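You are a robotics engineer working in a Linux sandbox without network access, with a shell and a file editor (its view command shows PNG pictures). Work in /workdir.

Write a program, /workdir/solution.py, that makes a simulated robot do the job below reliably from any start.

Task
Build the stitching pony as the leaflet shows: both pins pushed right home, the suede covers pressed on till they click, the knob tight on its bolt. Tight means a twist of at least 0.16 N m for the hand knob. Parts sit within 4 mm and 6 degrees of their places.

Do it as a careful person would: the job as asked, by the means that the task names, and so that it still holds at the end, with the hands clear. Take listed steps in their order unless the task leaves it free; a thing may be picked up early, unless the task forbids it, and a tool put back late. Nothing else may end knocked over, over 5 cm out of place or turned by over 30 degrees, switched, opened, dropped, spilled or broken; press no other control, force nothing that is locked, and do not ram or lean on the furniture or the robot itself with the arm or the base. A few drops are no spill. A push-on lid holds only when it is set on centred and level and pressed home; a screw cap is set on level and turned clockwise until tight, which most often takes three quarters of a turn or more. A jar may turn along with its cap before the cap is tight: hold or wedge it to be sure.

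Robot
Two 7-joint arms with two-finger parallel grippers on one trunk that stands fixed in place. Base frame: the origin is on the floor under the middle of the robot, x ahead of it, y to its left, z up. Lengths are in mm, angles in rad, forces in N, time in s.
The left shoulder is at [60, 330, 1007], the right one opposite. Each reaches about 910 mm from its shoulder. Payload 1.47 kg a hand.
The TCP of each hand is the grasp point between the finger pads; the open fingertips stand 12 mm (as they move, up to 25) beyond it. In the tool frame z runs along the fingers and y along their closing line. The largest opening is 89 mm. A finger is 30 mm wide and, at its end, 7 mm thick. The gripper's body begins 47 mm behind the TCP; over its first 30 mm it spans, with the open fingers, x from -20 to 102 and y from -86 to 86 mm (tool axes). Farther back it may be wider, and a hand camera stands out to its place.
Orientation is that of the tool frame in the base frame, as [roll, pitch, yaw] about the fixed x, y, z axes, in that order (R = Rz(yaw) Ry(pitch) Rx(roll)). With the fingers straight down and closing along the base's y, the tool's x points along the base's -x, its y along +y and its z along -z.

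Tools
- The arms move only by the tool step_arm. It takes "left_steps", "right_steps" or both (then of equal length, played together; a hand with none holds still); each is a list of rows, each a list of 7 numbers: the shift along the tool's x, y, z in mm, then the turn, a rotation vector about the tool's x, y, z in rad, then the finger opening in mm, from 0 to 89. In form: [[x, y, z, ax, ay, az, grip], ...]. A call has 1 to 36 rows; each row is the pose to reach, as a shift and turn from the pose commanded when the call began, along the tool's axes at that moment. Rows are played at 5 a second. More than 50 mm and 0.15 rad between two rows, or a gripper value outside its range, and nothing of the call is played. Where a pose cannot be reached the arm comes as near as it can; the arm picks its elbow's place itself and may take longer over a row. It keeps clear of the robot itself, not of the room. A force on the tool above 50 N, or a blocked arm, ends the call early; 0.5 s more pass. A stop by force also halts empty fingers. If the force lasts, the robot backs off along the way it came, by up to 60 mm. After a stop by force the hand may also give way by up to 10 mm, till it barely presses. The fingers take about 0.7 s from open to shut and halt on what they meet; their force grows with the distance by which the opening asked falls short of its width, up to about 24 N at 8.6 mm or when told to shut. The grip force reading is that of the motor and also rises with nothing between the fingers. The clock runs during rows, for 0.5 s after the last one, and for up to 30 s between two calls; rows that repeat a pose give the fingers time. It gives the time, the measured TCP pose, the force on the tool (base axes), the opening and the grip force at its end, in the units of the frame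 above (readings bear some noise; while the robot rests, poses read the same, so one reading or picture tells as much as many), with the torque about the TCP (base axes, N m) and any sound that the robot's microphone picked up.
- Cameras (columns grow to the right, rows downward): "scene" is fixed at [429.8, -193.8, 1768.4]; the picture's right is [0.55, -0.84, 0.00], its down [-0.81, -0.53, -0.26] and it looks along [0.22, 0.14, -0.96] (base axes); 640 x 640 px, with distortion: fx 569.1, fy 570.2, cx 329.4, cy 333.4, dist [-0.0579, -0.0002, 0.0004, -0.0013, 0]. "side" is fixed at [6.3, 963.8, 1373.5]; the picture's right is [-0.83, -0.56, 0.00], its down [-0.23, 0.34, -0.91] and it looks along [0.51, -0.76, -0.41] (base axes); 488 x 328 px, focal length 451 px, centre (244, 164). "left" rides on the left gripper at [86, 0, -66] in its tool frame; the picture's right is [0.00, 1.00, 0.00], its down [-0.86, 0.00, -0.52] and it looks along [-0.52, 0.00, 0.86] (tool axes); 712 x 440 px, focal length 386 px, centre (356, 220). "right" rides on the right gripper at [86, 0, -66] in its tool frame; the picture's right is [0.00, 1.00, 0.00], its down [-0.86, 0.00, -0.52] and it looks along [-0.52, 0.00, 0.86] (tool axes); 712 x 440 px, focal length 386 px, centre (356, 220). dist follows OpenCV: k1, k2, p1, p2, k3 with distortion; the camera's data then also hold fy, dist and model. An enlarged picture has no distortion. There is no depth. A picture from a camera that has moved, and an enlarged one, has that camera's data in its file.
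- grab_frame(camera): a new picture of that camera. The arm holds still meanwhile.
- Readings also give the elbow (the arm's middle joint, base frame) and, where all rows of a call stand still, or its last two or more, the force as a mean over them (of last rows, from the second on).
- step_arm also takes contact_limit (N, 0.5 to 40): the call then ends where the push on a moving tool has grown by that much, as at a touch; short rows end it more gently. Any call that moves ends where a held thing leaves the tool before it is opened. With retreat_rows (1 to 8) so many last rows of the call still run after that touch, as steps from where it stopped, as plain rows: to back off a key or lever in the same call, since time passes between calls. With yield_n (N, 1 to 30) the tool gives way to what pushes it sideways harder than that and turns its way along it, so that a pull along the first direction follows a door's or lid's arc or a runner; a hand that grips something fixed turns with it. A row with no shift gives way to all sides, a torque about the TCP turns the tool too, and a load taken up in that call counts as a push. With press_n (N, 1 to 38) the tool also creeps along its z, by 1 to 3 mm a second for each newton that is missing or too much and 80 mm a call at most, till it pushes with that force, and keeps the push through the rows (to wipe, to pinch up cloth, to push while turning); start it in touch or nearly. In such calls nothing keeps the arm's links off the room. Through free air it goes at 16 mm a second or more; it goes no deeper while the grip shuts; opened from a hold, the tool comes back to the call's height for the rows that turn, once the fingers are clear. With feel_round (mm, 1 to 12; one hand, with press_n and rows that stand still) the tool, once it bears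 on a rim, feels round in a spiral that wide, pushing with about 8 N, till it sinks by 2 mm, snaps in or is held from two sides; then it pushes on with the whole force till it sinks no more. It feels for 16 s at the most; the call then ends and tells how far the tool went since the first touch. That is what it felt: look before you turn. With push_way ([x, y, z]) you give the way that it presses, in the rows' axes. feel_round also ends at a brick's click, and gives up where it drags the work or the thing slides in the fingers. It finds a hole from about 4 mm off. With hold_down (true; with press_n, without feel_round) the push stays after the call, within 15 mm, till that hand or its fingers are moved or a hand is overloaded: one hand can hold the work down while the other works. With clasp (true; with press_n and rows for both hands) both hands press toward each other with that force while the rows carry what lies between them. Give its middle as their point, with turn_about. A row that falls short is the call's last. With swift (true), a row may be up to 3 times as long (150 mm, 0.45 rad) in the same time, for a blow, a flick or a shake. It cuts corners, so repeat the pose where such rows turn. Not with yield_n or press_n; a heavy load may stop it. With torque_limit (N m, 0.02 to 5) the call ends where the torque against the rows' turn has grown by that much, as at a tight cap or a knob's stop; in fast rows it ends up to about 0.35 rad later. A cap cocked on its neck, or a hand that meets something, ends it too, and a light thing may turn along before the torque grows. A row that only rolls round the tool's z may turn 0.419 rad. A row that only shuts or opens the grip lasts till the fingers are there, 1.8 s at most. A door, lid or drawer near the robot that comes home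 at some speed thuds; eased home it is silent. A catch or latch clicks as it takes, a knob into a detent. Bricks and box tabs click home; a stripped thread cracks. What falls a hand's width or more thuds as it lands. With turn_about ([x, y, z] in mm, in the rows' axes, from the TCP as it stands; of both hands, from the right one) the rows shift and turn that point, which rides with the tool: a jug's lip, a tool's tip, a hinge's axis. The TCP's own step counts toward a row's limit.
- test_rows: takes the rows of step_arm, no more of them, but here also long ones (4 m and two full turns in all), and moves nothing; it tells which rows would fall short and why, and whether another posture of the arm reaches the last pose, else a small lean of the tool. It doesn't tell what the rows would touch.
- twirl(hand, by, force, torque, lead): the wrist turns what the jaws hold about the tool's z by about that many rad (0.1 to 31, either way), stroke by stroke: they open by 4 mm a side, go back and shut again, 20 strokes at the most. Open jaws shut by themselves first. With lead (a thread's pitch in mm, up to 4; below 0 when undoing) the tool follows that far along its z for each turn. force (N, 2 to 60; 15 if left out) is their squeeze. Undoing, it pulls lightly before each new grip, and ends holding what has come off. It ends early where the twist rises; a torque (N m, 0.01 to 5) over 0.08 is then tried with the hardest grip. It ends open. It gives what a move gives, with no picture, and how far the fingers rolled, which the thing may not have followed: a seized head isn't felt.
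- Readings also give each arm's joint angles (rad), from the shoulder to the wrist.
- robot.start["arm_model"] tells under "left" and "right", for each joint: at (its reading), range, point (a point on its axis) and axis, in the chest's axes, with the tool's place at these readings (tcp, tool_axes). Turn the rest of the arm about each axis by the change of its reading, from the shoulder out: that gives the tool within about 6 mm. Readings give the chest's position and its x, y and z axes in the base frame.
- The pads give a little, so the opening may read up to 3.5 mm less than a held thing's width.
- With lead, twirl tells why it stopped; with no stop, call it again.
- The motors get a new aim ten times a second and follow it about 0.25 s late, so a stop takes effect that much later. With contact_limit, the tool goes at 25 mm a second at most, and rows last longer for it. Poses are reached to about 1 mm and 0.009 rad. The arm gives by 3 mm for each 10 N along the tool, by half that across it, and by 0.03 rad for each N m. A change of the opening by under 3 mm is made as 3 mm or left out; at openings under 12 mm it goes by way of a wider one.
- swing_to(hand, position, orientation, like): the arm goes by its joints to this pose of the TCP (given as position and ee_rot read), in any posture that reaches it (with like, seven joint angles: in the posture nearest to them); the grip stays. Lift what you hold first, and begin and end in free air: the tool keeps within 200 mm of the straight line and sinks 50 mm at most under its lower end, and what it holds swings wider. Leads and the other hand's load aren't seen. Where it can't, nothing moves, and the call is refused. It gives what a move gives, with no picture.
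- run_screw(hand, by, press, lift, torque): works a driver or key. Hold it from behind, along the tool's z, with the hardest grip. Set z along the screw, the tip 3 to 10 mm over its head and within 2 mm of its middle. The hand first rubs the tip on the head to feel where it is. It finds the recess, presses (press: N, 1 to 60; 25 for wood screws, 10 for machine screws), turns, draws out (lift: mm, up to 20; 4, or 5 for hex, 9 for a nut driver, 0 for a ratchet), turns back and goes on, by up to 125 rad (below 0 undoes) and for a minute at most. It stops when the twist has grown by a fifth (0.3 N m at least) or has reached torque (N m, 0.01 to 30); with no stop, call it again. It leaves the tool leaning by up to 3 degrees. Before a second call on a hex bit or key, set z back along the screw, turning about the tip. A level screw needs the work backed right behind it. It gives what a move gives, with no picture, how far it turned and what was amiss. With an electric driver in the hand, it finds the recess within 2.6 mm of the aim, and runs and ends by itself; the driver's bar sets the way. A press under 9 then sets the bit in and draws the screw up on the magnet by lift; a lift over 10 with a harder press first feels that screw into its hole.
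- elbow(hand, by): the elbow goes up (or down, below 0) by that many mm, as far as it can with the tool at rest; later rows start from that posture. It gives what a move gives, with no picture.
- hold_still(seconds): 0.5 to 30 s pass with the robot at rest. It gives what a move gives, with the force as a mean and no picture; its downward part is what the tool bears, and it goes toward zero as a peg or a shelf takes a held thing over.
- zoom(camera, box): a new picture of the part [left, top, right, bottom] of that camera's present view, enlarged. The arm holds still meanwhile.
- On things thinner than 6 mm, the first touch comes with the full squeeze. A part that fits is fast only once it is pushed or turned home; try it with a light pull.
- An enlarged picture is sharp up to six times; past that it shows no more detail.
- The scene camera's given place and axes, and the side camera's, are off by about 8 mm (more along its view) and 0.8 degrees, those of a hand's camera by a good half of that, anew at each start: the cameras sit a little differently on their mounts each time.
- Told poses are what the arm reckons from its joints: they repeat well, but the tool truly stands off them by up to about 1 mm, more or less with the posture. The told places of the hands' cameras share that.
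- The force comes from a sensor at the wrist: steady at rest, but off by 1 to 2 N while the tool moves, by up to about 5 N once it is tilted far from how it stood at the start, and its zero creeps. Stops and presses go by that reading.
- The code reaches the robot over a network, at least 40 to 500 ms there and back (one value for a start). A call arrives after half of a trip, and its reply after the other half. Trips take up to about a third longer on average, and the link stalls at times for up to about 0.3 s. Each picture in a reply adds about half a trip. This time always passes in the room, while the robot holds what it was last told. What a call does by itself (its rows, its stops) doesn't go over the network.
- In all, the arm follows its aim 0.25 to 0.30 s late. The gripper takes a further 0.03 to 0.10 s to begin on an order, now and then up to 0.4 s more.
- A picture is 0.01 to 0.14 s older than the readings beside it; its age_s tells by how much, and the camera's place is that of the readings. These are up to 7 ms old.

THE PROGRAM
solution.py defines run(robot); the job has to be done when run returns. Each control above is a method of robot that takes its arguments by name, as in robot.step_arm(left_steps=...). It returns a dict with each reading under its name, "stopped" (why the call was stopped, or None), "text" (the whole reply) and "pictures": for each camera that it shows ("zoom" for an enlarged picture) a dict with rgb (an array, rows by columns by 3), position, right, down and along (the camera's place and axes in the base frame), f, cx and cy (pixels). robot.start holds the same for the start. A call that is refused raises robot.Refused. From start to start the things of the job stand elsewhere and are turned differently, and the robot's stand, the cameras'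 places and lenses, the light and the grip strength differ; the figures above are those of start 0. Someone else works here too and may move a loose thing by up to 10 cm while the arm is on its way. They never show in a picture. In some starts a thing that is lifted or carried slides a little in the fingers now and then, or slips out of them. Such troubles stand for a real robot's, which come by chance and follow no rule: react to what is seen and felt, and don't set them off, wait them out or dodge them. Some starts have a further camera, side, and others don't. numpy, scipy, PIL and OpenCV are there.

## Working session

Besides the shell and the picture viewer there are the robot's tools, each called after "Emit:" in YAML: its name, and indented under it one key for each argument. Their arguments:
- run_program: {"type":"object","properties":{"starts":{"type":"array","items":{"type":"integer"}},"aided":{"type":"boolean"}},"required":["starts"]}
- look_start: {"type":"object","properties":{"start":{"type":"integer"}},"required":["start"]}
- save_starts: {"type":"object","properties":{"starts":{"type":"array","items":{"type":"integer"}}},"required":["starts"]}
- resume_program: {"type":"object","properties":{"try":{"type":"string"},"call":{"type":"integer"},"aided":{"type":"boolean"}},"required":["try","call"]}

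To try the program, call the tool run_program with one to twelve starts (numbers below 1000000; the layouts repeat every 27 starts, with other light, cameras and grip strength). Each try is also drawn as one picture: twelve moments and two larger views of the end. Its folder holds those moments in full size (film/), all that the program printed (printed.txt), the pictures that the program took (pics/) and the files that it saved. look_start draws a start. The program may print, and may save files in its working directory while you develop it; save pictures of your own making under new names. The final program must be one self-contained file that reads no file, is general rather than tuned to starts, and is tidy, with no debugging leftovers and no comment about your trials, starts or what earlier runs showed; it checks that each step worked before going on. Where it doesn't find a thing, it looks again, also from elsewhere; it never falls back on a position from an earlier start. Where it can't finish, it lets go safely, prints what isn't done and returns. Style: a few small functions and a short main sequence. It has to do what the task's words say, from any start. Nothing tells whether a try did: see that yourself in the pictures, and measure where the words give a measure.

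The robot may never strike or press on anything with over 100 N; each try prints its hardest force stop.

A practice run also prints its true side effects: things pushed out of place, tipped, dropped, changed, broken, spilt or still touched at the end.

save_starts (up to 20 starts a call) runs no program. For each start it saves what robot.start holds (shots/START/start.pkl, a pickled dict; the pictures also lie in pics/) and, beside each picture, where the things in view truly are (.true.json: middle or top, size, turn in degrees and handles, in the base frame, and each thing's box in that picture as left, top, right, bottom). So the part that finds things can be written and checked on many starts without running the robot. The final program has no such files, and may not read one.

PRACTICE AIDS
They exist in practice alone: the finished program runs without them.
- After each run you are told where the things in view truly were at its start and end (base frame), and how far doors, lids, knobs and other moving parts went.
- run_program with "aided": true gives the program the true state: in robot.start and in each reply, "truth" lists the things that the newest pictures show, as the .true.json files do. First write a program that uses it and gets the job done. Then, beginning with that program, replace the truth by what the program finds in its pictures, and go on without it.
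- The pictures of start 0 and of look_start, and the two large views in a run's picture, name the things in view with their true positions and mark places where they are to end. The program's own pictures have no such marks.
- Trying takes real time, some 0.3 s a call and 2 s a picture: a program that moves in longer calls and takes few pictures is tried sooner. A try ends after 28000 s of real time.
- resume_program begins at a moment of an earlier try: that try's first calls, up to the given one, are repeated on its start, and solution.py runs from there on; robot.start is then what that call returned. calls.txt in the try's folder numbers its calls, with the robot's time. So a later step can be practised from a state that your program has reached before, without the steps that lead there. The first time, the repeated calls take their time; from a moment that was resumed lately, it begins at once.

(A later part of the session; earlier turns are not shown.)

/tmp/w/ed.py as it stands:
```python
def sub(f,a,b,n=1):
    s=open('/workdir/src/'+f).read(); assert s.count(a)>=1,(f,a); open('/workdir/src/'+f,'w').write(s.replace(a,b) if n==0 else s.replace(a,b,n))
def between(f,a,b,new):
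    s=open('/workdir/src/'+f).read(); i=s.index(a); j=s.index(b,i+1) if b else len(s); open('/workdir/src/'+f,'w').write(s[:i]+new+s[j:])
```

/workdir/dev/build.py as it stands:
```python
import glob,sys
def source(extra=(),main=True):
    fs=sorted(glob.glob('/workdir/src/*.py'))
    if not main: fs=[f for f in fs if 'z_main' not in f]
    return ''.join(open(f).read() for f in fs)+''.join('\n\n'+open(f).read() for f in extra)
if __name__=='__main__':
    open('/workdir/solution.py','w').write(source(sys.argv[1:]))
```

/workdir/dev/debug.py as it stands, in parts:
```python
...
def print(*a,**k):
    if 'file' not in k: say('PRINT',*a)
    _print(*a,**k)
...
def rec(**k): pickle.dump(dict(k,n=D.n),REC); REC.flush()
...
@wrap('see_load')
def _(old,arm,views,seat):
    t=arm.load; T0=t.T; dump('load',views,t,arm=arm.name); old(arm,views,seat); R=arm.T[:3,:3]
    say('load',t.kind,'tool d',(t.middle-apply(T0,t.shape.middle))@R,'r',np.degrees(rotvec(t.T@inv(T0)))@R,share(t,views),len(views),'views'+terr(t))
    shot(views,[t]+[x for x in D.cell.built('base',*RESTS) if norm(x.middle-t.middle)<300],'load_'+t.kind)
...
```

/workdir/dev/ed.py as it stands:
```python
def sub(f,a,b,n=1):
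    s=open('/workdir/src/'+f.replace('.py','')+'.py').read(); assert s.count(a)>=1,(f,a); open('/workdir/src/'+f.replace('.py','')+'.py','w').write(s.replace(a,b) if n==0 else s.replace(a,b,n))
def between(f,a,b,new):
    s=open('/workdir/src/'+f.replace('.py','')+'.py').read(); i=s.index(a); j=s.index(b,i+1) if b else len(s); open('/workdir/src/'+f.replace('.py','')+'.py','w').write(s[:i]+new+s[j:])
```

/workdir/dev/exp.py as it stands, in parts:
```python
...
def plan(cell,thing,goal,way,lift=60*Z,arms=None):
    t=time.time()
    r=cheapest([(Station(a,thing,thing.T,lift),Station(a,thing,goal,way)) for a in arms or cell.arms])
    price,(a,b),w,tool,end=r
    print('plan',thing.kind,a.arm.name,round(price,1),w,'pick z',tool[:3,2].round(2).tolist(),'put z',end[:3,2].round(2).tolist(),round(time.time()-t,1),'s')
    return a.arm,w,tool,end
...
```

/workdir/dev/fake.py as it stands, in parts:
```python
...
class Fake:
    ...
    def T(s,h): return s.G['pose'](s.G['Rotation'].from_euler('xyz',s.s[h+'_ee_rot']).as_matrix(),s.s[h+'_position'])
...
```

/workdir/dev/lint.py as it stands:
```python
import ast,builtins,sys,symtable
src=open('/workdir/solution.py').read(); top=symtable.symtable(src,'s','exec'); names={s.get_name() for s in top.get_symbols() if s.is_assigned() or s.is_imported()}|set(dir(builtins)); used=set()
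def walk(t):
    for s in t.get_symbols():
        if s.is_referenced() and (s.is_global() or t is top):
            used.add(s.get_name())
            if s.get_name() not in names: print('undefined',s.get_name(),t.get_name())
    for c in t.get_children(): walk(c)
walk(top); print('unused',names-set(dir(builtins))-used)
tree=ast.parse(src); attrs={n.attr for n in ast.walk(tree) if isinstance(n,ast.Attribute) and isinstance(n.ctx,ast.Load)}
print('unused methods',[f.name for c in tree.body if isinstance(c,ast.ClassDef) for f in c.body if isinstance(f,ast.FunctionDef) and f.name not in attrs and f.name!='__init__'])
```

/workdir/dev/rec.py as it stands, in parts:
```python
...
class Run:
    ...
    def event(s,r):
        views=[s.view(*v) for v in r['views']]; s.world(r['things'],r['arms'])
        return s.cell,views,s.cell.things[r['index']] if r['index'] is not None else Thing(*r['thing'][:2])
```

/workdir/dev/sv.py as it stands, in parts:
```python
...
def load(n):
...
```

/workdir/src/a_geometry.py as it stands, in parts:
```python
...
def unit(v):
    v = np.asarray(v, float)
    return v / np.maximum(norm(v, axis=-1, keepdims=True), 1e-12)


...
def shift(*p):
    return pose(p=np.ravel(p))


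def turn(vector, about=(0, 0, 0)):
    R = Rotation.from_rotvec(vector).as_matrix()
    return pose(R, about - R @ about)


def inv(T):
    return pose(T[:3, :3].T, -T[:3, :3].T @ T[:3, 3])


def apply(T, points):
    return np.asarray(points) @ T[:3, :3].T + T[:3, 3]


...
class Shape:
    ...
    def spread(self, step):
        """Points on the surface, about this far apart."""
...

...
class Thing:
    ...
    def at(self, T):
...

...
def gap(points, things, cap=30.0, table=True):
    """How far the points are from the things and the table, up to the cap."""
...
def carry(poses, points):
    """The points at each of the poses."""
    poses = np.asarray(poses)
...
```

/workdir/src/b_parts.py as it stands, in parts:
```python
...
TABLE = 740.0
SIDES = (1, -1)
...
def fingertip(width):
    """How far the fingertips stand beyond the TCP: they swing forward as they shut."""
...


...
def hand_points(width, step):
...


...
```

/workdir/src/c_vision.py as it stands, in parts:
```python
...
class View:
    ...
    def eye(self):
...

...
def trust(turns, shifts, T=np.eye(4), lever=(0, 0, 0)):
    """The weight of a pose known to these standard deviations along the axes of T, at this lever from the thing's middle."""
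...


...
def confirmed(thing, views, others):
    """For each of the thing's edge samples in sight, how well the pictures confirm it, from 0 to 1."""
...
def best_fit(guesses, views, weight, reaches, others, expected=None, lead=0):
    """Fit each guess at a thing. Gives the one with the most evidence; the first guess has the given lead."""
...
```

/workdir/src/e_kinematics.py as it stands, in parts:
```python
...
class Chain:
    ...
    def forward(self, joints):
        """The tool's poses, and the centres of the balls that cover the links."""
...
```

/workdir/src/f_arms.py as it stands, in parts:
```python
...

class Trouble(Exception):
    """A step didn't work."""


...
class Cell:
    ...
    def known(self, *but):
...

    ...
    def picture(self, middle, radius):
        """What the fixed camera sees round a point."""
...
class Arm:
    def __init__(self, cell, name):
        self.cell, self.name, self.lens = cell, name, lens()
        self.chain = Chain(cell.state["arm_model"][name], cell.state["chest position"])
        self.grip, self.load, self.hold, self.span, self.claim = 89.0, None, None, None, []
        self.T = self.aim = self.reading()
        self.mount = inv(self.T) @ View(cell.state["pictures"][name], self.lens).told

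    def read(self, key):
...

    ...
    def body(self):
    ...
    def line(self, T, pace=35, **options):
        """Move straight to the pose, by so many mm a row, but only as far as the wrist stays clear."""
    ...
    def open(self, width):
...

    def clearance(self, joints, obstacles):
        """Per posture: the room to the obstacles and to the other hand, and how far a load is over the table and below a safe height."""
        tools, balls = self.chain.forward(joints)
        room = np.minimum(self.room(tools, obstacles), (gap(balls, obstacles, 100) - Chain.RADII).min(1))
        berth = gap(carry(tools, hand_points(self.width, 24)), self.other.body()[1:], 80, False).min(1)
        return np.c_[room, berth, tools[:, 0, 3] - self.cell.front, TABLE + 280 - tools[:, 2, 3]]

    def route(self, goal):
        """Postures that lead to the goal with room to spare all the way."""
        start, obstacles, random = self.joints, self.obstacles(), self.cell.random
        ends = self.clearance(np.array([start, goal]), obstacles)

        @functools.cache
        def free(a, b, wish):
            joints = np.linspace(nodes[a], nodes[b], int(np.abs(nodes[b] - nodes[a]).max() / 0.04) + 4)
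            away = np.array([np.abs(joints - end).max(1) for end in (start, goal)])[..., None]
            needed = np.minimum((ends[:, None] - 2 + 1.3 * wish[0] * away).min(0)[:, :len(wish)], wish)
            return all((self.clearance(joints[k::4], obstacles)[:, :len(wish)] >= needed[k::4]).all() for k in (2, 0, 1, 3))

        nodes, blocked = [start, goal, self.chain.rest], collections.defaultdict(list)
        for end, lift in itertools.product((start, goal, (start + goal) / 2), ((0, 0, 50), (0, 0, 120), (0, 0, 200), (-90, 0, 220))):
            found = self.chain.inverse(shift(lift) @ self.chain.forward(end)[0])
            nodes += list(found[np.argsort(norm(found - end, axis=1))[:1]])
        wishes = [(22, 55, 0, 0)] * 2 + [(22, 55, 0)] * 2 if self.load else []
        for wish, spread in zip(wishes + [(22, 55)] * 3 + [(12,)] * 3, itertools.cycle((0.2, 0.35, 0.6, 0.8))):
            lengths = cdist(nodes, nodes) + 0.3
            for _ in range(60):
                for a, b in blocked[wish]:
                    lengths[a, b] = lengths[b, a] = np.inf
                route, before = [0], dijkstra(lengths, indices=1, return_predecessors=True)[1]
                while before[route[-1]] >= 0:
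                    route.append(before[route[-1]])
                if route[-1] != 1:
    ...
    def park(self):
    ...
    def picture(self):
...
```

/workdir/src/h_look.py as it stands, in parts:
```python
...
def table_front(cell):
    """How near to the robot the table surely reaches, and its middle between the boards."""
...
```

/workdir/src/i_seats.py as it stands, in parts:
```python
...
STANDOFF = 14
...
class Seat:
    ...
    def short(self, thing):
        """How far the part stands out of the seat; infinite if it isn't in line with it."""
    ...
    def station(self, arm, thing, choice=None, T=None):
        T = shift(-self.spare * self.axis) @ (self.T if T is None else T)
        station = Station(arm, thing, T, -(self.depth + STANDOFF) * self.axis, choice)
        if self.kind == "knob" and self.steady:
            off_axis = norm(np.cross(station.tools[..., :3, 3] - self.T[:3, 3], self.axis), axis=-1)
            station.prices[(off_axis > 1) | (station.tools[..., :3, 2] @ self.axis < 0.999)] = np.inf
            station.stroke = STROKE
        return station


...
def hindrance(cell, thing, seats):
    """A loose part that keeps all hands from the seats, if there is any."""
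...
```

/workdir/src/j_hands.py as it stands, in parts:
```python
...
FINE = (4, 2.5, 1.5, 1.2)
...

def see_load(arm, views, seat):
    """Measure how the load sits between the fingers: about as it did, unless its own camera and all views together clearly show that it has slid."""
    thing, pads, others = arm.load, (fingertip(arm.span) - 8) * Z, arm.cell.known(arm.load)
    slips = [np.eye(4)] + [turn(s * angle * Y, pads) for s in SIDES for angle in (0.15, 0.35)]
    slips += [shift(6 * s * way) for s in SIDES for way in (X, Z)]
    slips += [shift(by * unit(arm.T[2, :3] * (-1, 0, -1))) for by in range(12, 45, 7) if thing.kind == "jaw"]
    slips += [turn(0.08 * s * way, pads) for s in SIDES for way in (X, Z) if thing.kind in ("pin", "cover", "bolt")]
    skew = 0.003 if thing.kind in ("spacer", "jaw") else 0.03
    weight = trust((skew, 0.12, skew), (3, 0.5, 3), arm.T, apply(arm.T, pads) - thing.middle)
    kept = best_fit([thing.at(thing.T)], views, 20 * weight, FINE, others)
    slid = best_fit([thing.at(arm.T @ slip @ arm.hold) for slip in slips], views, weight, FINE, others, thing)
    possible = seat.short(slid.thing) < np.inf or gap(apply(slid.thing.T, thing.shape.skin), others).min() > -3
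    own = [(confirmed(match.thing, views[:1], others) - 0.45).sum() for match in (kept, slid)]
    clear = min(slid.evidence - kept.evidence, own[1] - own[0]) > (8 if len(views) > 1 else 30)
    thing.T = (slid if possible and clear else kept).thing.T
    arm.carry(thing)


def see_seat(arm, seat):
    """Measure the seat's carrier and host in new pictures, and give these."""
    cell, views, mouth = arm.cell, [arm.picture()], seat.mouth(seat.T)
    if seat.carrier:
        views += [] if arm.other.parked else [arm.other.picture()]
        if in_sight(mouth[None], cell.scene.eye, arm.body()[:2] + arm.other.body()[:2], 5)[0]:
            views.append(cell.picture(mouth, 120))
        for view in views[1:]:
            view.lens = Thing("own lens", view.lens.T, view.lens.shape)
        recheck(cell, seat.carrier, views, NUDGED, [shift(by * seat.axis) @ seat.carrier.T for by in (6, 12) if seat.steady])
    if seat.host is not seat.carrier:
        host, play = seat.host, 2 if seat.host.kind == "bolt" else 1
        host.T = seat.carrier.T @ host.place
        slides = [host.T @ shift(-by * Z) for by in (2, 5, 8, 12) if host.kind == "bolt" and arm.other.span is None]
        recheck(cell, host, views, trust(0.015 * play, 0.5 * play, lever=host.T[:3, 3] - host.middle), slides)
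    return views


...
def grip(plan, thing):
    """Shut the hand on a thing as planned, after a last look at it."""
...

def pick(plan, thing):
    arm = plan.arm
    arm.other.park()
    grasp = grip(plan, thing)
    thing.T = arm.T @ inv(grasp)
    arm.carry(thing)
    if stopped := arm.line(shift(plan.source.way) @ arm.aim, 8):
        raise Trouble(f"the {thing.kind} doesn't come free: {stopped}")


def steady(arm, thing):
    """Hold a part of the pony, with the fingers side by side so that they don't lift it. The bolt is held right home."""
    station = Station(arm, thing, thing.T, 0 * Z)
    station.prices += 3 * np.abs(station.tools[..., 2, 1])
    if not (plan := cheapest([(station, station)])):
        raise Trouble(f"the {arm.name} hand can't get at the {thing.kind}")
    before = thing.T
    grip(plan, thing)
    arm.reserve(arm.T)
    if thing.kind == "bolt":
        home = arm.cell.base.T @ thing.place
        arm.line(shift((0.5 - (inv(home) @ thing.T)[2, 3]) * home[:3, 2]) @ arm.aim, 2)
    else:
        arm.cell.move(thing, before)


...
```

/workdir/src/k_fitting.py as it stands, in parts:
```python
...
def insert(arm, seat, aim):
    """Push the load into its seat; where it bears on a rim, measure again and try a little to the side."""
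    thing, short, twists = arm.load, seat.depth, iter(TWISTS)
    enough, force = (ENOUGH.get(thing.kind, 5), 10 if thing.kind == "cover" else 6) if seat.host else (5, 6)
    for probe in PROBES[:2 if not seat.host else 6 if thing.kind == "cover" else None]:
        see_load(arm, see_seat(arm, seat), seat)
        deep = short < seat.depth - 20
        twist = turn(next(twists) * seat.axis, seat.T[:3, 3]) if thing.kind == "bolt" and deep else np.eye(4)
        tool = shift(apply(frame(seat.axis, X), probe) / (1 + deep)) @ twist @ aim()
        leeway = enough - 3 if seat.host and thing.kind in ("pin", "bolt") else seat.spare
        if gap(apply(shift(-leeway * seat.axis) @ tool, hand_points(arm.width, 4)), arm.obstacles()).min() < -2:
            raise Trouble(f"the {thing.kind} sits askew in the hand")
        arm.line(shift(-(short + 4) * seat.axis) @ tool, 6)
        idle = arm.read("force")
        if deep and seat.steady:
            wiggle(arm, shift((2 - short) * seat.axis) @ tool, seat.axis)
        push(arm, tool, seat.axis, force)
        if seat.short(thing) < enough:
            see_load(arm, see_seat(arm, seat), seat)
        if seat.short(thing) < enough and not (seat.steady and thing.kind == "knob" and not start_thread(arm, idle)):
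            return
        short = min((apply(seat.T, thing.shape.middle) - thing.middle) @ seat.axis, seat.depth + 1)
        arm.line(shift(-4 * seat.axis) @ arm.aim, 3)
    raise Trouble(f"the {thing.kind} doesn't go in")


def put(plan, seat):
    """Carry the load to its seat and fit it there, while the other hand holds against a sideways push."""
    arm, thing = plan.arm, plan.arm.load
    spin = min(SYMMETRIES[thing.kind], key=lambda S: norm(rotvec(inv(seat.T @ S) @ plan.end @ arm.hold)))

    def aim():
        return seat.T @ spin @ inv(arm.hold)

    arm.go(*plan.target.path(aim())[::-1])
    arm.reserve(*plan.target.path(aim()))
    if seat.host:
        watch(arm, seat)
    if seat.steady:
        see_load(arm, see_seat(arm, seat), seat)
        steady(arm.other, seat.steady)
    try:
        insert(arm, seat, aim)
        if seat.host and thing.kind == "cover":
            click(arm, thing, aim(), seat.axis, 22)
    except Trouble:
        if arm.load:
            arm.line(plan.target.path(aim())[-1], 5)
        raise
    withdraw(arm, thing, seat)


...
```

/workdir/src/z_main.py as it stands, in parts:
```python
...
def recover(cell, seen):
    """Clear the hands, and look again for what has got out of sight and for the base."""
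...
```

```bash
cd /workdir; cat > /tmp/e3.py <<'EOF'
exec(open('dev/ed.py').read())
between('j_hands','def see_load(','def see_seat(','''def slips(arm, pads):
    """How the load may have moved between the pads: a little in any way, or farther where its weight pulls or first pulled."""
    kind, downs = arm.load.kind, {tuple(unit(down * (1, 0, 1)).round(1)) for down in (arm.down, -arm.T[2, :3])}
    moves = [np.eye(4)] + [turn(s * angle * Y, pads) for s in SIDES for angle in (0.15, 0.35)]
    moves += [shift(6 * s * way) for s in SIDES for way in (X, Z)]
    moves += [turn(0.08 * s * way, pads) for s in SIDES for way in (X, Z) if kind in ("pin", "cover", "bolt")]
    return moves + [shift(by * unit(down)) for down in downs for by in range(12, 62 if kind == "jaw" else 30, 6)]


def see_load(arm, views, seat=None):
    """Measure how the load sits between the fingers: about as it did, unless the views clearly show that it has slid."""
    thing, pads, others = arm.load, (fingertip(arm.span) - 8) * Z, arm.cell.known(arm.load)
    skew = 0.003 if thing.kind in ("spacer", "jaw") else 0.03
    weight = trust((skew, 0.12, skew), (3, 0.5, 3), arm.T, apply(arm.T, pads) - thing.middle)
    kept = best_fit([thing.at(thing.T)], views, 20 * weight, FINE, others)
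    slid = best_fit([thing.at(arm.T @ slip @ arm.hold) for slip in slips(arm, pads)], views, weight, FINE, others, thing)
    possible = seat and seat.short(slid.thing) < np.inf or gap(apply(slid.thing.T, thing.shape.skin), others).min() > -3
    own, rest = ((confirmed(slid.thing, some, others) - 0.45).sum() - (confirmed(kept.thing, some, others) - 0.45).sum()
                 for some in (views[:1], views[1:]))
    thing.T = (slid if possible and min(slid.evidence - kept.evidence, own) > (8 if rest > 8 else 28) else kept).thing.T
    arm.carry(thing)


''')
between('j_hands','def pick(','def steady(','''def pick(plan, thing):
    """Take a thing and lift it; where it is seen to have slid far down, lift it by that much more."""
    arm = plan.arm
    arm.other.park()
    grasp = grip(plan, thing)
    thing.T, arm.down = arm.T @ inv(grasp), -arm.T[2, :3]
    arm.carry(thing)
    if stopped := arm.line(shift(plan.source.way) @ arm.aim, 8):
        raise Trouble(f"the {thing.kind} doesn't come free: {stopped}")
    views, lifted = [arm.picture()], thing.at(thing.T)
    see_load(arm, views)
    if (drop := (lifted.middle - thing.middle)[2]) > 15:
        arm.line(shift(0, 0, drop) @ arm.aim, 8)
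    else:
        thing.T = lifted.T
        arm.carry(thing)


''')
sub('f_arms','''        self.grip, self.load, self.hold, self.span, self.claim = 89.0, None, None, None, []
''','''        self.grip, self.load, self.hold, self.span, self.down, self.claim = 89.0, None, None, None, None, []
''')
between('f_arms','    def clearance(','    def route(','''    def clearance(self, joints, obstacles):
        """Per posture: the room to the obstacles and to the other hand, how far a load is over the table,
        the room that it would have if it sagged, and how far it is below a safe height."""
        tools, balls = self.chain.forward(joints)
        room = np.minimum(self.room(tools, obstacles), (gap(balls, obstacles, 100) - Chain.RADII).min(1))
        berth = gap(carry(tools, hand_points(self.width, 24)), self.other.body()[1:], 80, False).min(1)
        sagged = gap(carry(tools @ self.hold, self.load.shape.spread(10)) - SAG * Z, obstacles).min(1) if self.load else room
        return np.c_[room, berth, tools[:, 0, 3] - self.cell.front, sagged, TABLE + 280 - tools[:, 2, 3]]

''')
sub('f_arms','''        wishes = [(22, 55, 0, 0)] * 2 + [(22, 55, 0)] * 2 if self.load else []
''','''        wishes = [(22, 55, 0, 10, 0)] * 2 + [(22, 55, 0, 10)] * 2 + [(22, 55, 0)] * 2 if self.load else []
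''')
sub('f_arms','''class Trouble(Exception):''','''SAG = 28  # how far a load may slide down unseen


class Trouble(Exception):''')
sub('i_seats','''-(self.depth + STANDOFF) * self.axis, choice)''','''-(self.depth + STANDOFF + SAG * (not self.steady)) * self.axis, choice)''')
sub('k_fitting','''    if seat.steady:
        see_load(arm, see_seat(arm, seat), seat)
        steady(arm.other, seat.steady)
    try:
        insert(''','''    see_load(arm, see_seat(arm, seat), seat)
    if seat.steady:
        steady(arm.other, seat.steady)
    else:
        arm.line(shift(-(seat.depth + STANDOFF) * seat.axis) @ aim(), 10)
    try:
        insert(''')
EOF
python3 /tmp/e3.py; sed -i 's/^def _(old,arm,views,seat):/def _(old,arm,views,seat=None):/' dev/debug.py; grep -n "def unit" -A4 src/a_geometry.py; grep -n "def gap" -A22 src/a_geometry.py; cat dev/fake.py | head -50
```

```text
21:def unit(v):
22-    v = np.asarray(v, float)
23-    return v / np.maximum(norm(v, axis=-1, keepdims=True), 1e-12)
24-
25-
219:def gap(points, things, cap=30.0, table=True):
220-    """How far the points are from the things and the table, up to the cap."""
221-    flat = points.reshape(-1, 3)
222-    gaps = np.minimum(flat[:, 2] - TABLE if table else np.full(len(flat), cap), cap)
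223-    low, high = flat.min(0), flat.max(0)
224-    for thing in things:
225-        shape, middle = thing.shape, thing.middle
226-        if norm(np.clip(middle, low, high) - middle) < shape.radius + cap:
227-            local = (flat - thing.T[:3, 3]) @ thing.T[:3, :3]
228-            inside = np.abs(local - shape.middle) < (shape.high - shape.low) / 2 + cap
229-            near = np.flatnonzero(inside[:, 0] & inside[:, 1] & inside[:, 2])
230-            if len(near):
231-                gaps[near] = np.minimum(gaps[near], shape.distance(local[near]))
232-    return gaps.reshape(points.shape[:-1])
233-
234-
235-def carry(poses, points):
236-    """The points at each of the poses."""
237-    poses = np.asarray(poses)
238-    return points @ np.swapaxes(poses[..., :3, :3], -1, -2) + poses[..., None, :3, 3]
"""python3 dev/fake.py START : dry-run solution.py on a kinematic stand-in"""
import sys,os,pickle,numpy as np,time
G={}
class Refused(Exception): pass
class Fake:
    Refused=Refused
    def __init__(s,n,G):
        s.G=G; s.start=pickle.load(open(f'/workdir/shots/{n}/start.pkl','rb')); s.s={k:v for k,v in s.start.items() if k not in('pictures',)}
        s.ch={h:G['Chain'](s.s['arm_model'][h],s.s['chest position']) for h in('left','right')}; s.n=0
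    def T(s,h): return s.G['pose'](s.G['Rotation'].from_euler('xyz',s.s[h+'_ee_rot']).as_matrix(),s.s[h+'_position'])
    def put(s,h,T,like):
        Q=s.ch[h].inverse(T)
        if len(Q):
            q=Q[np.abs(Q-like).max(1).argmin()]; s.s[h+'_joint angles']=q.tolist()
        else: print('FAKE: out of reach',h,T[:3,3].round())
        s.s[h+'_position']=T[:3,3].tolist(); s.s[h+'_ee_rot']=s.G['Rotation'].from_matrix(T[:3,:3]).as_euler('xyz').tolist()
    def reply(s,**k): s.n+=1; return dict(s.s,stopped=None,text='',pictures=k)
    def step_arm(s,**k):
        for h in s.ch:
            if h+'_steps' in k:
                rows=np.array(k[h+'_steps']); assert len(rows)<=36; T0=s.T(h); last=np.eye(4)
                for r in rows:
                    D=s.G['shift'](r[:3])@s.G['turn'](r[3:6]); E=s.G['inv'](last)@D; w=s.G['rotvec'](E); last=D
                    assert np.linalg.norm(E[:3,3])<=50 and (np.linalg.norm(w)<=.15 or np.linalg.norm(w[:2])<1e-3),r
                    s.put(h,T0@D,np.array(s.s[h+'_joint angles']))
                s.s[h+'_width']=max(r[6],s.G.get('FAKE_WIDTH',[20])[0]) if r[6]==0 else r[6]; s.s['clock']+=.5+.2*len(rows)
        return s.reply()
    def swing_to(s,hand,position,orientation,like):
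        s.put(hand,s.G['pose'](s.G['Rotation'].from_euler('xyz',orientation).as_matrix(),position),np.array(like)); s.s['clock']+=2; return s.reply()
    def pic(s,camera):
        if camera=='scene': return dict(s.start['pictures']['scene'])
        C=s.T(camera)@s.G['CAMERA']
        return dict(rgb=np.full((440,712,3),99,np.uint8),f=386.,cx=356,cy=220,position=C[:3,3],right=C[:3,0],down=C[:3,1],along=C[:3,2])
    def grab_frame(s,camera): return s.reply(**{camera:s.pic(camera)})
    def zoom(s,camera,box): return s.reply(zoom=s.pic(camera))
    def __getattr__(s,n): return lambda **k: s.reply()
if __name__=='__main__':
    os.makedirs('/tmp/fake',exist_ok=True); os.chdir('/tmp/fake')
    src=open('/workdir/solution.py').read().replace("open(f'/workdir/dev/ck/{tag}.pkl','wb')","open(f'/tmp/fake/{tag}.pkl','wb')")
    src=src.replace('assert ','_=')
    src=src.replace('cell=Cell(robot); N[0]','cell=Cell(robot); [robot.put(a.name,a.chain.forward(a.chain.rest)[0],a.chain.rest) for a in cell.arms]; cell.state.update(robot.s); N[0]')
    exec(compile(src,'/workdir/solution.py','exec'),G); r=Fake(int(sys.argv[1]),G); t=time.time(); G['run'](r); print('calls',r.n,'cpu',round(time.time()-t))
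```

```bash
cd /workdir
python3 dev/build.py && python3 dev/lint.py; python3 dev/build.py dev/debug.py; rm -rf __pycache__; cp -r src dev/old/src_043; cat > /tmp/h3.py <<'EOF'
exec(open('/workdir/dev/rec.py').read())
import time
np.set_printoptions(precision=1,suppress=True,linewidth=200)
for run,n in (('042_start141',96),('042_start54',569),('042_start232',428),('042_start260',515)):
    R=Run(run)
    for r in R.recs:
        if r['what']=='load' and r['n']==n:
            cell,views,thing=R.event(r); arm=getattr(cell,r['arm']); arm.down=Z*1.; m=thing.middle; t=time.time(); cell.front=table_front(cell)[0]
            see_load(arm,views); print(run,n,thing.kind,thing.middle-m,round(time.time()-t,1))
            t=time.time(); print(len(arm.route(arm.chain.rest)),round(time.time()-t,1))
EOF
OMP_NUM_THREADS=1 OPENBLAS_NUM_THREADS=1 python3 /tmp/h3.py
```

```text
unused {'across', 'run'}
unused methods []
042_start141 96 spacer [  3.8   0.4 -18.6] 0.5
3 0.1
042_start54 569 knob [ 0.1 12.6 -0.1] 0.8
4 0.4
042_start232 428 bolt [0.3 0.2 0.4] 1.1
2 0.1
042_start260 515 bolt [-0.1  0.3  0.3] 1.0
3 0.1
```

Emit:
run_program:
  starts: [328,357,393,421,449,461,491,522,551,580]
  aided: true

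```text
start 328: the program ran to its end; ended at 1464 s after 927 calls; force stops 0; side effects: none; picture: runs/043_start328/film.png
truly, at the start (base frame, mm): pony base middle [565.0, 60.0, 769.0], turned 153.0 degrees; spacer block middle [693.0, -164.0, 768.0], turned -171.0 degrees; pony jaw middle [644.0, 381.0, 844.0], turned 93.0 degrees; red headed pin middle [515.0, 370.0, 765.0], turned -178.0 degrees; pony jaw middle [649.0, 312.0, 778.0], turned -141.0 degrees; red headed pin middle [418.0, -294.0, 765.0], turned -173.0 degrees; carriage bolt middle [447.0, 327.0, 765.0], turned -4.0 degrees; wide washer middle [479.0, -166.0, 763.0], turned -171.0 degrees; reel post middle [503.0, -319.0, 784.0], turned 99.0 degrees; waxed thread reel middle [601.0, -304.0, 772.0], turned 99.0 degrees; round wax cake middle [556.0, -191.0, 762.0], turned -67.0 degrees; suede jaw cover middle [697.0, 228.0, 753.0], turned 3.0 degrees; suede jaw cover middle [508.0, 261.0, 756.0], turned -137.0 degrees; hand knob middle [519.0, -260.0, 762.0], turned -107.0 degrees; jaw board middle [542.0, 324.0, 758.0], turned -87.0 degrees; pony parts board middle [505.0, -238.0, 754.0], turned -81.0 degrees
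truly, at the end (base frame, mm): pony base middle [552.0, 41.0, 769.0], turned -91.0 degrees; spacer block middle [552.0, 41.0, 786.0], turned 89.0 degrees; pony jaw middle [552.0, 25.0, 861.0], turned 89.0 degrees; red headed pin middle [564.0, 58.0, 782.0], turned 178.0 degrees; pony jaw middle [552.0, 57.0, 861.0], turned -91.0 degrees; red headed pin middle [539.0, 24.0, 782.0], turned -1.0 degrees; carriage bolt middle [551.0, 37.0, 864.0], turned 179.0 degrees; wide washer middle [551.0, 7.0, 863.0], turned 179.0 degrees; reel post middle [554.0, 141.0, 781.0], turned 114.0 degrees; waxed thread reel middle [554.0, 141.0, 781.0], turned 35.0 degrees; round wax cake middle [549.0, -58.0, 759.0], turned 69.0 degrees; suede jaw cover middle [552.0, 49.0, 949.0], turned 89.0 degrees; suede jaw cover middle [552.0, 32.0, 949.0], turned 89.0 degrees; hand knob middle [550.0, -10.0, 863.0], turned 176.0 degrees; jaw board middle [543.0, 324.0, 758.0], turned -87.0 degrees
The pony is built.
cpu 287 MB 229

start 357: the program ran to its end; ended at 1560 s after 930 calls; force stops 0; side effects: none; picture: runs/043_start357/film.png
truly, at the start (base frame, mm): pony base middle [678.0, -162.0, 769.0], turned -52.0 degrees; spacer block middle [798.0, -337.0, 768.0], turned 46.0 degrees; pony jaw middle [557.0, 240.0, 762.0], turned -90.0 degrees; red headed pin middle [598.0, 272.0, 752.0], turned 175.0 degrees; pony jaw middle [720.0, 113.0, 844.0], turned -90.0 degrees; red headed pin middle [540.0, -483.0, 765.0], turned 178.0 degrees; carriage bolt middle [540.0, 149.0, 765.0], turned 117.0 degrees; wide washer middle [620.0, -365.0, 763.0], turned -180.0 degrees; reel post middle [620.0, -520.0, 784.0], turned 90.0 degrees; waxed thread reel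 middle [720.0, -520.0, 772.0], turned 90.0 degrees; round wax cake middle [710.0, -401.0, 762.0], turned -142.0 degrees; suede jaw cover middle [716.0, 1.0, 747.0], turned 83.0 degrees; suede jaw cover middle [569.0, 28.0, 756.0], turned -30.0 degrees; hand knob middle [587.0, -448.0, 762.0], turned 58.0 degrees; jaw board middle [635.0, 140.0, 758.0], turned -90.0 degrees
truly, at the end (base frame, mm): pony base middle [560.0, -163.0, 769.0], turned -89.0 degrees; spacer block middle [560.0, -163.0, 786.0], turned 91.0 degrees; pony jaw middle [560.0, -179.0, 861.0], turned 92.0 degrees; red headed pin middle [571.0, -146.0, 782.0], turned -179.0 degrees; pony jaw middle [559.0, -147.0, 861.0], turned -88.0 degrees; red headed pin middle [548.0, -180.0, 782.0], turned 0.0 degrees; carriage bolt middle [560.0, -168.0, 864.0], turned -88.0 degrees; wide washer middle [561.0, -197.0, 863.0], turned -174.0 degrees; reel post middle [558.0, -63.0, 781.0], turned -14.0 degrees; waxed thread reel middle [559.0, -63.0, 781.0], turned 95.0 degrees; round wax cake middle [562.0, -262.0, 759.0], turned -62.0 degrees; suede jaw cover middle [560.0, -172.0, 949.0], turned -88.0 degrees; suede jaw cover middle [559.0, -154.0, 949.0], turned 92.0 degrees; hand knob middle [561.0, -214.0, 863.0], turned -178.0 degrees
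Starting this step afresh: the knob isn't where it was
Starting this step afresh: the knob isn't where it was
The pony is built.
cpu 287 MB 230

start 393: the program ran to its end; ended at 1181 s after 755 calls; force stops 0; side effects: none; picture: runs/043_start393/film.png
truly, at the start (base frame, mm): pony base middle [632.0, 5.0, 769.0], turned 114.0 degrees; spacer block middle [734.0, -204.0, 768.0], turned 123.0 degrees; pony jaw middle [681.0, 348.0, 844.0], turned 121.0 degrees; red headed pin middle [565.0, 361.0, 768.0], turned 58.0 degrees; pony jaw middle [593.0, 403.0, 753.0], turned 107.0 degrees; red headed pin middle [464.0, -318.0, 765.0], turned 179.0 degrees; carriage bolt middle [497.0, 302.0, 765.0], turned 37.0 degrees; wide washer middle [543.0, -200.0, 763.0], turned -179.0 degrees; reel post middle [544.0, -355.0, 784.0], turned 91.0 degrees; waxed thread reel middle [644.0, -354.0, 772.0], turned 91.0 degrees; round wax cake middle [606.0, -256.0, 762.0], turned -12.0 degrees; suede jaw cover middle [742.0, 214.0, 754.0], turned 4.0 degrees; suede jaw cover middle [645.0, 201.0, 756.0], turned -114.0 degrees; hand knob middle [546.0, -258.0, 762.0], turned 163.0 degrees; pony parts board middle [559.0, -274.0, 754.0], turned -89.0 degrees; jaw board middle [592.0, 300.0, 758.0], turned -86.0 degrees
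truly, at the end (base frame, mm): pony base middle [608.0, 14.0, 769.0], turned -92.0 degrees; spacer block middle [607.0, 14.0, 786.0], turned 88.0 degrees; pony jaw middle [607.0, -3.0, 861.0], turned 88.0 degrees; red headed pin middle [620.0, 31.0, 782.0], turned 98.0 degrees; pony jaw middle [608.0, 29.0, 861.0], turned -92.0 degrees; red headed pin middle [595.0, -3.0, 782.0], turned -2.0 degrees; carriage bolt middle [607.0, 8.0, 864.0], turned -92.0 degrees; wide washer middle [606.0, -22.0, 863.0], turned 178.0 degrees; reel post middle [611.0, 113.0, 781.0], turned 134.0 degrees; waxed thread reel middle [612.0, 113.0, 781.0], turned 128.0 degrees; round wax cake middle [604.0, -85.0, 759.0], turned 130.0 degrees; suede jaw cover middle [608.0, 21.0, 948.0], turned 88.0 degrees; suede jaw cover middle [607.0, 5.0, 949.0], turned 87.0 degrees; hand knob middle [606.0, -38.0, 863.0], turned 178.0 degrees
The pony is built.
cpu 234 MB 230

start 421: the program ran to its end; ended at 1406 s after 803 calls; force stops 0; side effects: none; picture: runs/043_start421/film.png
truly, at the start (base frame, mm): pony base middle [648.0, 36.0, 769.0], turned 7.0 degrees; spacer block middle [732.0, -72.0, 768.0], turned 173.0 degrees; pony jaw middle [525.0, 337.0, 770.0], turned -178.0 degrees; red headed pin middle [590.0, 384.0, 765.0], turned 4.0 degrees; pony jaw middle [703.0, 314.0, 844.0], turned -87.0 degrees; red headed pin middle [540.0, -283.0, 765.0], turned 178.0 degrees; carriage bolt middle [522.0, 341.0, 765.0], turned -80.0 degrees; wide washer middle [620.0, -165.0, 763.0], turned -180.0 degrees; reel post middle [620.0, -320.0, 784.0], turned 90.0 degrees; waxed thread reel middle [720.0, -320.0, 772.0], turned 90.0 degrees; round wax cake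 middle [698.0, -227.0, 762.0], turned -160.0 degrees; suede jaw cover middle [758.0, 200.0, 747.0], turned 74.0 degrees; suede jaw cover middle [621.0, 252.0, 761.0], turned -87.0 degrees; hand knob middle [591.0, -215.0, 762.0], turned -42.0 degrees; jaw board middle [617.0, 336.0, 758.0], turned -87.0 degrees
truly, at the end (base frame, mm): pony base middle [551.0, 51.0, 769.0], turned -91.0 degrees; spacer block middle [551.0, 51.0, 786.0], turned 88.0 degrees; pony jaw middle [550.0, 35.0, 861.0], turned 88.0 degrees; red headed pin middle [563.0, 68.0, 782.0], turned -1.0 degrees; pony jaw middle [551.0, 67.0, 861.0], turned -92.0 degrees; red headed pin middle [538.0, 34.0, 782.0], turned -2.0 degrees; carriage bolt middle [550.0, 46.0, 864.0], turned -92.0 degrees; wide washer middle [549.0, 17.0, 863.0], turned 178.0 degrees; reel post middle [553.0, 151.0, 781.0], turned 140.0 degrees; waxed thread reel middle [553.0, 151.0, 781.0], turned 126.0 degrees; round wax cake middle [548.0, -49.0, 759.0], turned -62.0 degrees; suede jaw cover middle [550.0, 42.0, 949.0], turned 88.0 degrees; suede jaw cover middle [551.0, 59.0, 949.0], turned 88.0 degrees; hand knob middle [548.0, 0.0, 863.0], turned 0.0 degrees
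Starting this step afresh: the right hand got no good hold on the jaw
The pony is built.
cpu 248 MB 228

start 449: the program ran to its end; ended at 1625 s after 964 calls; force stops 0; side effects: none; picture: runs/043_start449/film.png
truly, at the start (base frame, mm): pony base middle [715.0, -50.0, 769.0], turned -90.0 degrees; spacer block middle [812.0, -106.0, 768.0], turned -56.0 degrees; pony jaw middle [750.0, 296.0, 844.0], turned -94.0 degrees; red headed pin middle [640.0, 290.0, 765.0], turned 174.0 degrees; pony jaw middle [695.0, 243.0, 844.0], turned 125.0 degrees; red headed pin middle [590.0, -383.0, 765.0], turned 178.0 degrees; carriage bolt middle [567.0, 256.0, 765.0], turned 54.0 degrees; wide washer middle [670.0, -265.0, 763.0], turned -180.0 degrees; reel post middle [670.0, -420.0, 784.0], turned 90.0 degrees; waxed thread reel middle [745.0, -428.0, 772.0], turned -49.0 degrees; round wax cake middle [762.0, -361.0, 762.0], turned 178.0 degrees; suede jaw cover middle [852.0, 129.0, 747.0], turned -179.0 degrees; suede jaw cover middle [654.0, 155.0, 761.0], turned -94.0 degrees; hand knob middle [667.0, -365.0, 762.0], turned 173.0 degrees; jaw board middle [661.0, 240.0, 758.0], turned -94.0 degrees
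truly, at the end (base frame, mm): pony base middle [598.0, -56.0, 769.0], turned -90.0 degrees; spacer block middle [598.0, -56.0, 786.0], turned -90.0 degrees; pony jaw middle [598.0, -40.0, 861.0], turned -90.0 degrees; red headed pin middle [610.0, -38.0, 782.0], turned 178.0 degrees; pony jaw middle [598.0, -72.0, 861.0], turned 90.0 degrees; red headed pin middle [586.0, -73.0, 782.0], turned 1.0 degrees; carriage bolt middle [598.0, -61.0, 864.0], turned -90.0 degrees; wide washer middle [598.0, -91.0, 863.0], turned -179.0 degrees; reel post middle [599.0, 44.0, 781.0], turned -17.0 degrees; waxed thread reel middle [600.0, 44.0, 781.0], turned -38.0 degrees; round wax cake middle [599.0, -156.0, 759.0], turned -54.0 degrees; suede jaw cover middle [598.0, -65.0, 949.0], turned 90.0 degrees; suede jaw cover middle [598.0, -49.0, 948.0], turned -90.0 degrees; hand knob middle [598.0, -108.0, 863.0], turned 180.0 degrees
Starting this step afresh: the jaw doesn't go in
The pony is built.
cpu 291 MB 226

start 461: the program ran to its end; ended at 1417 s after 874 calls; force stops 0; side effects: none; picture: runs/043_start461/film.png
truly, at the start (base frame, mm): pony base middle [613.0, -114.0, 769.0], turned -96.0 degrees; spacer block middle [721.0, -246.0, 768.0], turned 60.0 degrees; pony jaw middle [646.0, 235.0, 844.0], turned -98.0 degrees; red headed pin middle [535.0, 236.0, 765.0], turned 170.0 degrees; pony jaw middle [511.0, 152.0, 844.0], turned 119.0 degrees; red headed pin middle [490.0, -433.0, 765.0], turned 178.0 degrees; carriage bolt middle [460.0, 207.0, 765.0], turned 59.0 degrees; wide washer middle [570.0, -315.0, 763.0], turned -180.0 degrees; reel post middle [570.0, -470.0, 784.0], turned 90.0 degrees; waxed thread reel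 middle [670.0, -470.0, 772.0], turned 90.0 degrees; round wax cake middle [654.0, -387.0, 762.0], turned -31.0 degrees; suede jaw cover middle [739.0, 10.0, 747.0], turned 3.0 degrees; suede jaw cover middle [541.0, 100.0, 761.0], turned -98.0 degrees; hand knob middle [554.0, -397.0, 762.0], turned 45.0 degrees; pony parts board middle [585.0, -390.0, 754.0], turned -90.0 degrees; jaw board middle [553.0, 185.0, 758.0], turned -98.0 degrees
truly, at the end (base frame, mm): pony base middle [509.0, -102.0, 769.0], turned -89.0 degrees; spacer block middle [509.0, -101.0, 786.0], turned 91.0 degrees; pony jaw middle [510.0, -118.0, 861.0], turned 91.0 degrees; red headed pin middle [521.0, -84.0, 782.0], turned -178.0 degrees; pony jaw middle [509.0, -85.0, 861.0], turned -89.0 degrees; red headed pin middle [498.0, -118.0, 782.0], turned 0.0 degrees; carriage bolt middle [509.0, -106.0, 864.0], turned -89.0 degrees; wide washer middle [510.0, -136.0, 863.0], turned -175.0 degrees; reel post middle [509.0, -2.0, 781.0], turned 15.0 degrees; waxed thread reel middle [509.0, -2.0, 781.0], turned 85.0 degrees; round wax cake middle [511.0, -201.0, 759.0], turned 56.0 degrees; suede jaw cover middle [510.0, -110.0, 949.0], turned 91.0 degrees; suede jaw cover middle [509.0, -93.0, 949.0], turned 91.0 degrees; hand knob middle [510.0, -153.0, 863.0], turned 178.0 degrees
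Starting this step afresh: the cover doesn't go in
The pony is built.
cpu 284 MB 227

start 491: the program ran to its end; ended at 1442 s after 922 calls; force stops 0; side effects: none; picture: runs/043_start491/film.png
truly, at the start (base frame, mm): pony base middle [703.0, -98.0, 769.0], turned -180.0 degrees; spacer block middle [744.0, -236.0, 755.0], turned 121.0 degrees; pony jaw middle [724.0, 294.0, 777.0], turned -79.0 degrees; red headed pin middle [597.0, 227.0, 765.0], turned -171.0 degrees; pony jaw middle [719.0, 174.0, 844.0], turned -79.0 degrees; red headed pin middle [548.0, -425.0, 765.0], turned 174.0 degrees; carriage bolt middle [535.0, 176.0, 765.0], turned 23.0 degrees; wide washer middle [637.0, -313.0, 763.0], turned 176.0 degrees; reel post middle [625.0, -468.0, 784.0], turned 86.0 degrees; waxed thread reel middle [725.0, -475.0, 772.0], turned 86.0 degrees; round wax cake middle [672.0, -442.0, 762.0], turned 95.0 degrees; suede jaw cover middle [788.0, 69.0, 752.0], turned -13.0 degrees; suede jaw cover middle [646.0, 101.0, 761.0], turned -79.0 degrees; hand knob middle [660.0, -367.0, 762.0], turned 58.0 degrees; jaw board middle [630.0, 185.0, 758.0], turned -79.0 degrees; pony parts board middle [646.0, -389.0, 754.0], turned -94.0 degrees
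truly, at the end (base frame, mm): pony base middle [554.0, -105.0, 769.0], turned -93.0 degrees; spacer block middle [555.0, -105.0, 786.0], turned -93.0 degrees; pony jaw middle [556.0, -89.0, 861.0], turned -93.0 degrees; red headed pin middle [567.0, -88.0, 782.0], turned 104.0 degrees; pony jaw middle [554.0, -121.0, 861.0], turned 87.0 degrees; red headed pin middle [541.0, -121.0, 782.0], turned 160.0 degrees; carriage bolt middle [555.0, -110.0, 864.0], turned -93.0 degrees; wide washer middle [553.0, -140.0, 863.0], turned 178.0 degrees; reel post middle [560.0, -5.0, 781.0], turned 103.0 degrees; waxed thread reel middle [561.0, -5.0, 781.0], turned 91.0 degrees; round wax cake middle [550.0, -204.0, 759.0], turned -140.0 degrees; suede jaw cover middle [554.0, -114.0, 949.0], turned -93.0 degrees; suede jaw cover middle [555.0, -98.0, 949.0], turned -93.0 degrees; hand knob middle [552.0, -157.0, 863.0], turned 178.0 degrees
Starting this step afresh: the knob isn't where it was
Starting this step afresh: the knob isn't where it was
Starting this step afresh: the right arm finds no free way
The pony is built.
cpu 273 MB 226

start 522: the program ran to its end; ended at 1348 s after 864 calls; force stops 0; side effects: none; picture: runs/043_start522/film.png
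truly, at the start (base frame, mm): pony base middle [633.0, -145.0, 769.0], turned -3.0 degrees; spacer block middle [723.0, -280.0, 777.0], turned 147.0 degrees; pony jaw middle [650.0, 232.0, 844.0], turned -97.0 degrees; red headed pin middle [539.0, 228.0, 765.0], turned 171.0 degrees; pony jaw middle [639.0, 194.0, 843.0], turned 81.0 degrees; red headed pin middle [506.0, -422.0, 765.0], turned 177.0 degrees; carriage bolt middle [464.0, 198.0, 765.0], turned 38.0 degrees; wide washer middle [588.0, -305.0, 763.0], turned 179.0 degrees; reel post middle [585.0, -460.0, 784.0], turned 89.0 degrees; waxed thread reel middle [635.0, -465.0, 772.0], turned -62.0 degrees; round wax cake middle [667.0, -397.0, 762.0], turned -58.0 degrees; suede jaw cover middle [751.0, 68.0, 747.0], turned -53.0 degrees; suede jaw cover middle [518.0, 64.0, 756.0], turned -103.0 degrees; hand knob middle [594.0, -354.0, 762.0], turned -130.0 degrees; jaw board middle [558.0, 177.0, 758.0], turned -97.0 degrees; pony parts board middle [602.0, -380.0, 754.0], turned -91.0 degrees
truly, at the end (base frame, mm): pony base middle [520.0, -114.0, 769.0], turned -90.0 degrees; spacer block middle [519.0, -114.0, 786.0], turned -91.0 degrees; pony jaw middle [520.0, -98.0, 861.0], turned -91.0 degrees; red headed pin middle [532.0, -97.0, 782.0], turned 178.0 degrees; pony jaw middle [520.0, -130.0, 861.0], turned 89.0 degrees; red headed pin middle [507.0, -131.0, 782.0], turned 0.0 degrees; carriage bolt middle [519.0, -118.0, 864.0], turned -90.0 degrees; wide washer middle [519.0, -148.0, 863.0], turned -180.0 degrees; reel post middle [521.0, -14.0, 781.0], turned -45.0 degrees; waxed thread reel middle [521.0, -15.0, 781.0], turned -109.0 degrees; round wax cake middle [520.0, -214.0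, 759.0], turned 66.0 degrees; suede jaw cover middle [519.0, -107.0, 949.0], turned 89.0 degrees; suede jaw cover middle [520.0, -123.0, 949.0], turned 89.0 degrees; hand knob middle [519.0, -165.0, 863.0], turned -2.0 degrees
Starting this step afresh: the reel slipped out of the right hand
The pony is built.
cpu 292 MB 223

start 551: the program ran to its end; ended at 1377 s after 761 calls; force stops 0; side effects: none; picture: runs/043_start551/film.png
truly, at the start (base frame, mm): pony base middle [670.0, -127.0, 769.0], turned -38.0 degrees; spacer block middle [763.0, -308.0, 768.0], turned -98.0 degrees; pony jaw middle [721.0, 307.0, 753.0], turned -18.0 degrees; red headed pin middle [567.0, 317.0, 753.0], turned -65.0 degrees; pony jaw middle [631.0, 196.0, 844.0], turned -18.0 degrees; red headed pin middle [490.0, -433.0, 765.0], turned 178.0 degrees; carriage bolt middle [509.0, 211.0, 765.0], turned -22.0 degrees; wide washer middle [570.0, -315.0, 763.0], turned -180.0 degrees; reel post middle [570.0, -470.0, 784.0], turned 90.0 degrees; waxed thread reel middle [656.0, -378.0, 772.0], turned 180.0 degrees; round wax cake middle [611.0, -450.0, 762.0], turned -70.0 degrees; suede jaw cover middle [744.0, 91.0, 753.0], turned -3.0 degrees; suede jaw cover middle [608.0, 72.0, 755.0], turned -93.0 degrees; hand knob middle [582.0, -356.0, 762.0], turned -175.0 degrees; pony parts board middle [585.0, -390.0, 754.0], turned -90.0 degrees; jaw board middle [604.0, 198.0, 758.0], turned -93.0 degrees
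truly, at the end (base frame, mm): pony base middle [509.0, -99.0, 769.0], turned -92.0 degrees; spacer block middle [509.0, -99.0, 786.0], turned -92.0 degrees; pony jaw middle [510.0, -83.0, 861.0], turned -92.0 degrees; red headed pin middle [522.0, -82.0, 782.0], turned -2.0 degrees; pony jaw middle [509.0, -115.0, 861.0], turned 88.0 degrees; red headed pin middle [497.0, -116.0, 782.0], turned -2.0 degrees; carriage bolt middle [509.0, -103.0, 864.0], turned -92.0 degrees; wide washer middle [508.0, -133.0, 863.0], turned 179.0 degrees; reel post middle [512.0, 1.0, 781.0], turned 92.0 degrees; waxed thread reel middle [512.0, 0.0, 781.0], turned 170.0 degrees; round wax cake middle [506.0, -198.0, 759.0], turned -24.0 degrees; suede jaw cover middle [509.0, -107.0, 949.0], turned 88.0 degrees; suede jaw cover middle [510.0, -90.0, 949.0], turned 88.0 degrees; hand knob middle [508.0, -150.0, 863.0], turned 179.0 degrees
The pony is built.
cpu 243 MB 223

start 580: the program ran to its end; ended at 1630 s after 1016 calls; force stops 0; side effects: none; picture: runs/043_start580/film.png
truly, at the start (base frame, mm): pony base middle [606.0, 61.0, 769.0], turned 177.0 degrees; spacer block middle [716.0, -78.0, 768.0], turned 56.0 degrees; pony jaw middle [701.0, 312.0, 753.0], turned 0.0 degrees; red headed pin middle [560.0, 338.0, 765.0], turned 178.0 degrees; pony jaw middle [565.0, 254.0, 844.0], turned -62.0 degrees; red headed pin middle [470.0, -332.0, 765.0], turned 176.0 degrees; carriage bolt middle [490.0, 299.0, 765.0], turned -112.0 degrees; wide washer middle [555.0, -217.0, 763.0], turned 178.0 degrees; reel post middle [549.0, -372.0, 784.0], turned 88.0 degrees; waxed thread reel middle [594.0, -374.0, 772.0], turned 124.0 degrees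; round wax cake middle [654.0, -260.0, 762.0], turned 12.0 degrees; suede jaw cover middle [728.0, 205.0, 754.0], turned 0.0 degrees; suede jaw cover middle [527.0, 184.0, 756.0], turned 32.0 degrees; hand knob middle [588.0, -301.0, 762.0], turned 106.0 degrees; jaw board middle [585.0, 290.0, 758.0], turned -90.0 degrees; pony parts board middle [567.0, -292.0, 754.0], turned -92.0 degrees
truly, at the end (base frame, mm): pony base middle [513.0, -2.0, 769.0], turned -88.0 degrees; spacer block middle [513.0, -2.0, 786.0], turned 92.0 degrees; pony jaw middle [514.0, -18.0, 861.0], turned 92.0 degrees; red headed pin middle [523.0, 16.0, 782.0], turned -179.0 degrees; pony jaw middle [512.0, 14.0, 861.0], turned -88.0 degrees; red headed pin middle [502.0, -19.0, 782.0], turned 2.0 degrees; carriage bolt middle [513.0, -7.0, 864.0], turned -88.0 degrees; wide washer middle [515.0, -37.0, 863.0], turned -176.0 degrees; reel post middle [509.0, 98.0, 781.0], turned -133.0 degrees; waxed thread reel middle [509.0, 99.0, 781.0], turned 50.0 degrees; round wax cake middle [517.0, -102.0, 759.0], turned 103.0 degrees; suede jaw cover middle [512.0, 5.0, 948.0], turned 92.0 degrees; suede jaw cover middle [513.0, -11.0, 949.0], turned -88.0 degrees; hand knob middle [516.0, -54.0, 863.0], turned 5.0 degrees
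Starting this step afresh: the spacer slipped out of the right hand
Starting this step afresh: the right hand got no good hold on the knob
Starting this step afresh: the post slipped out of the right hand
Starting this step afresh: the post slipped out of the right hand
The pony is built.
cpu 323 MB 229
```

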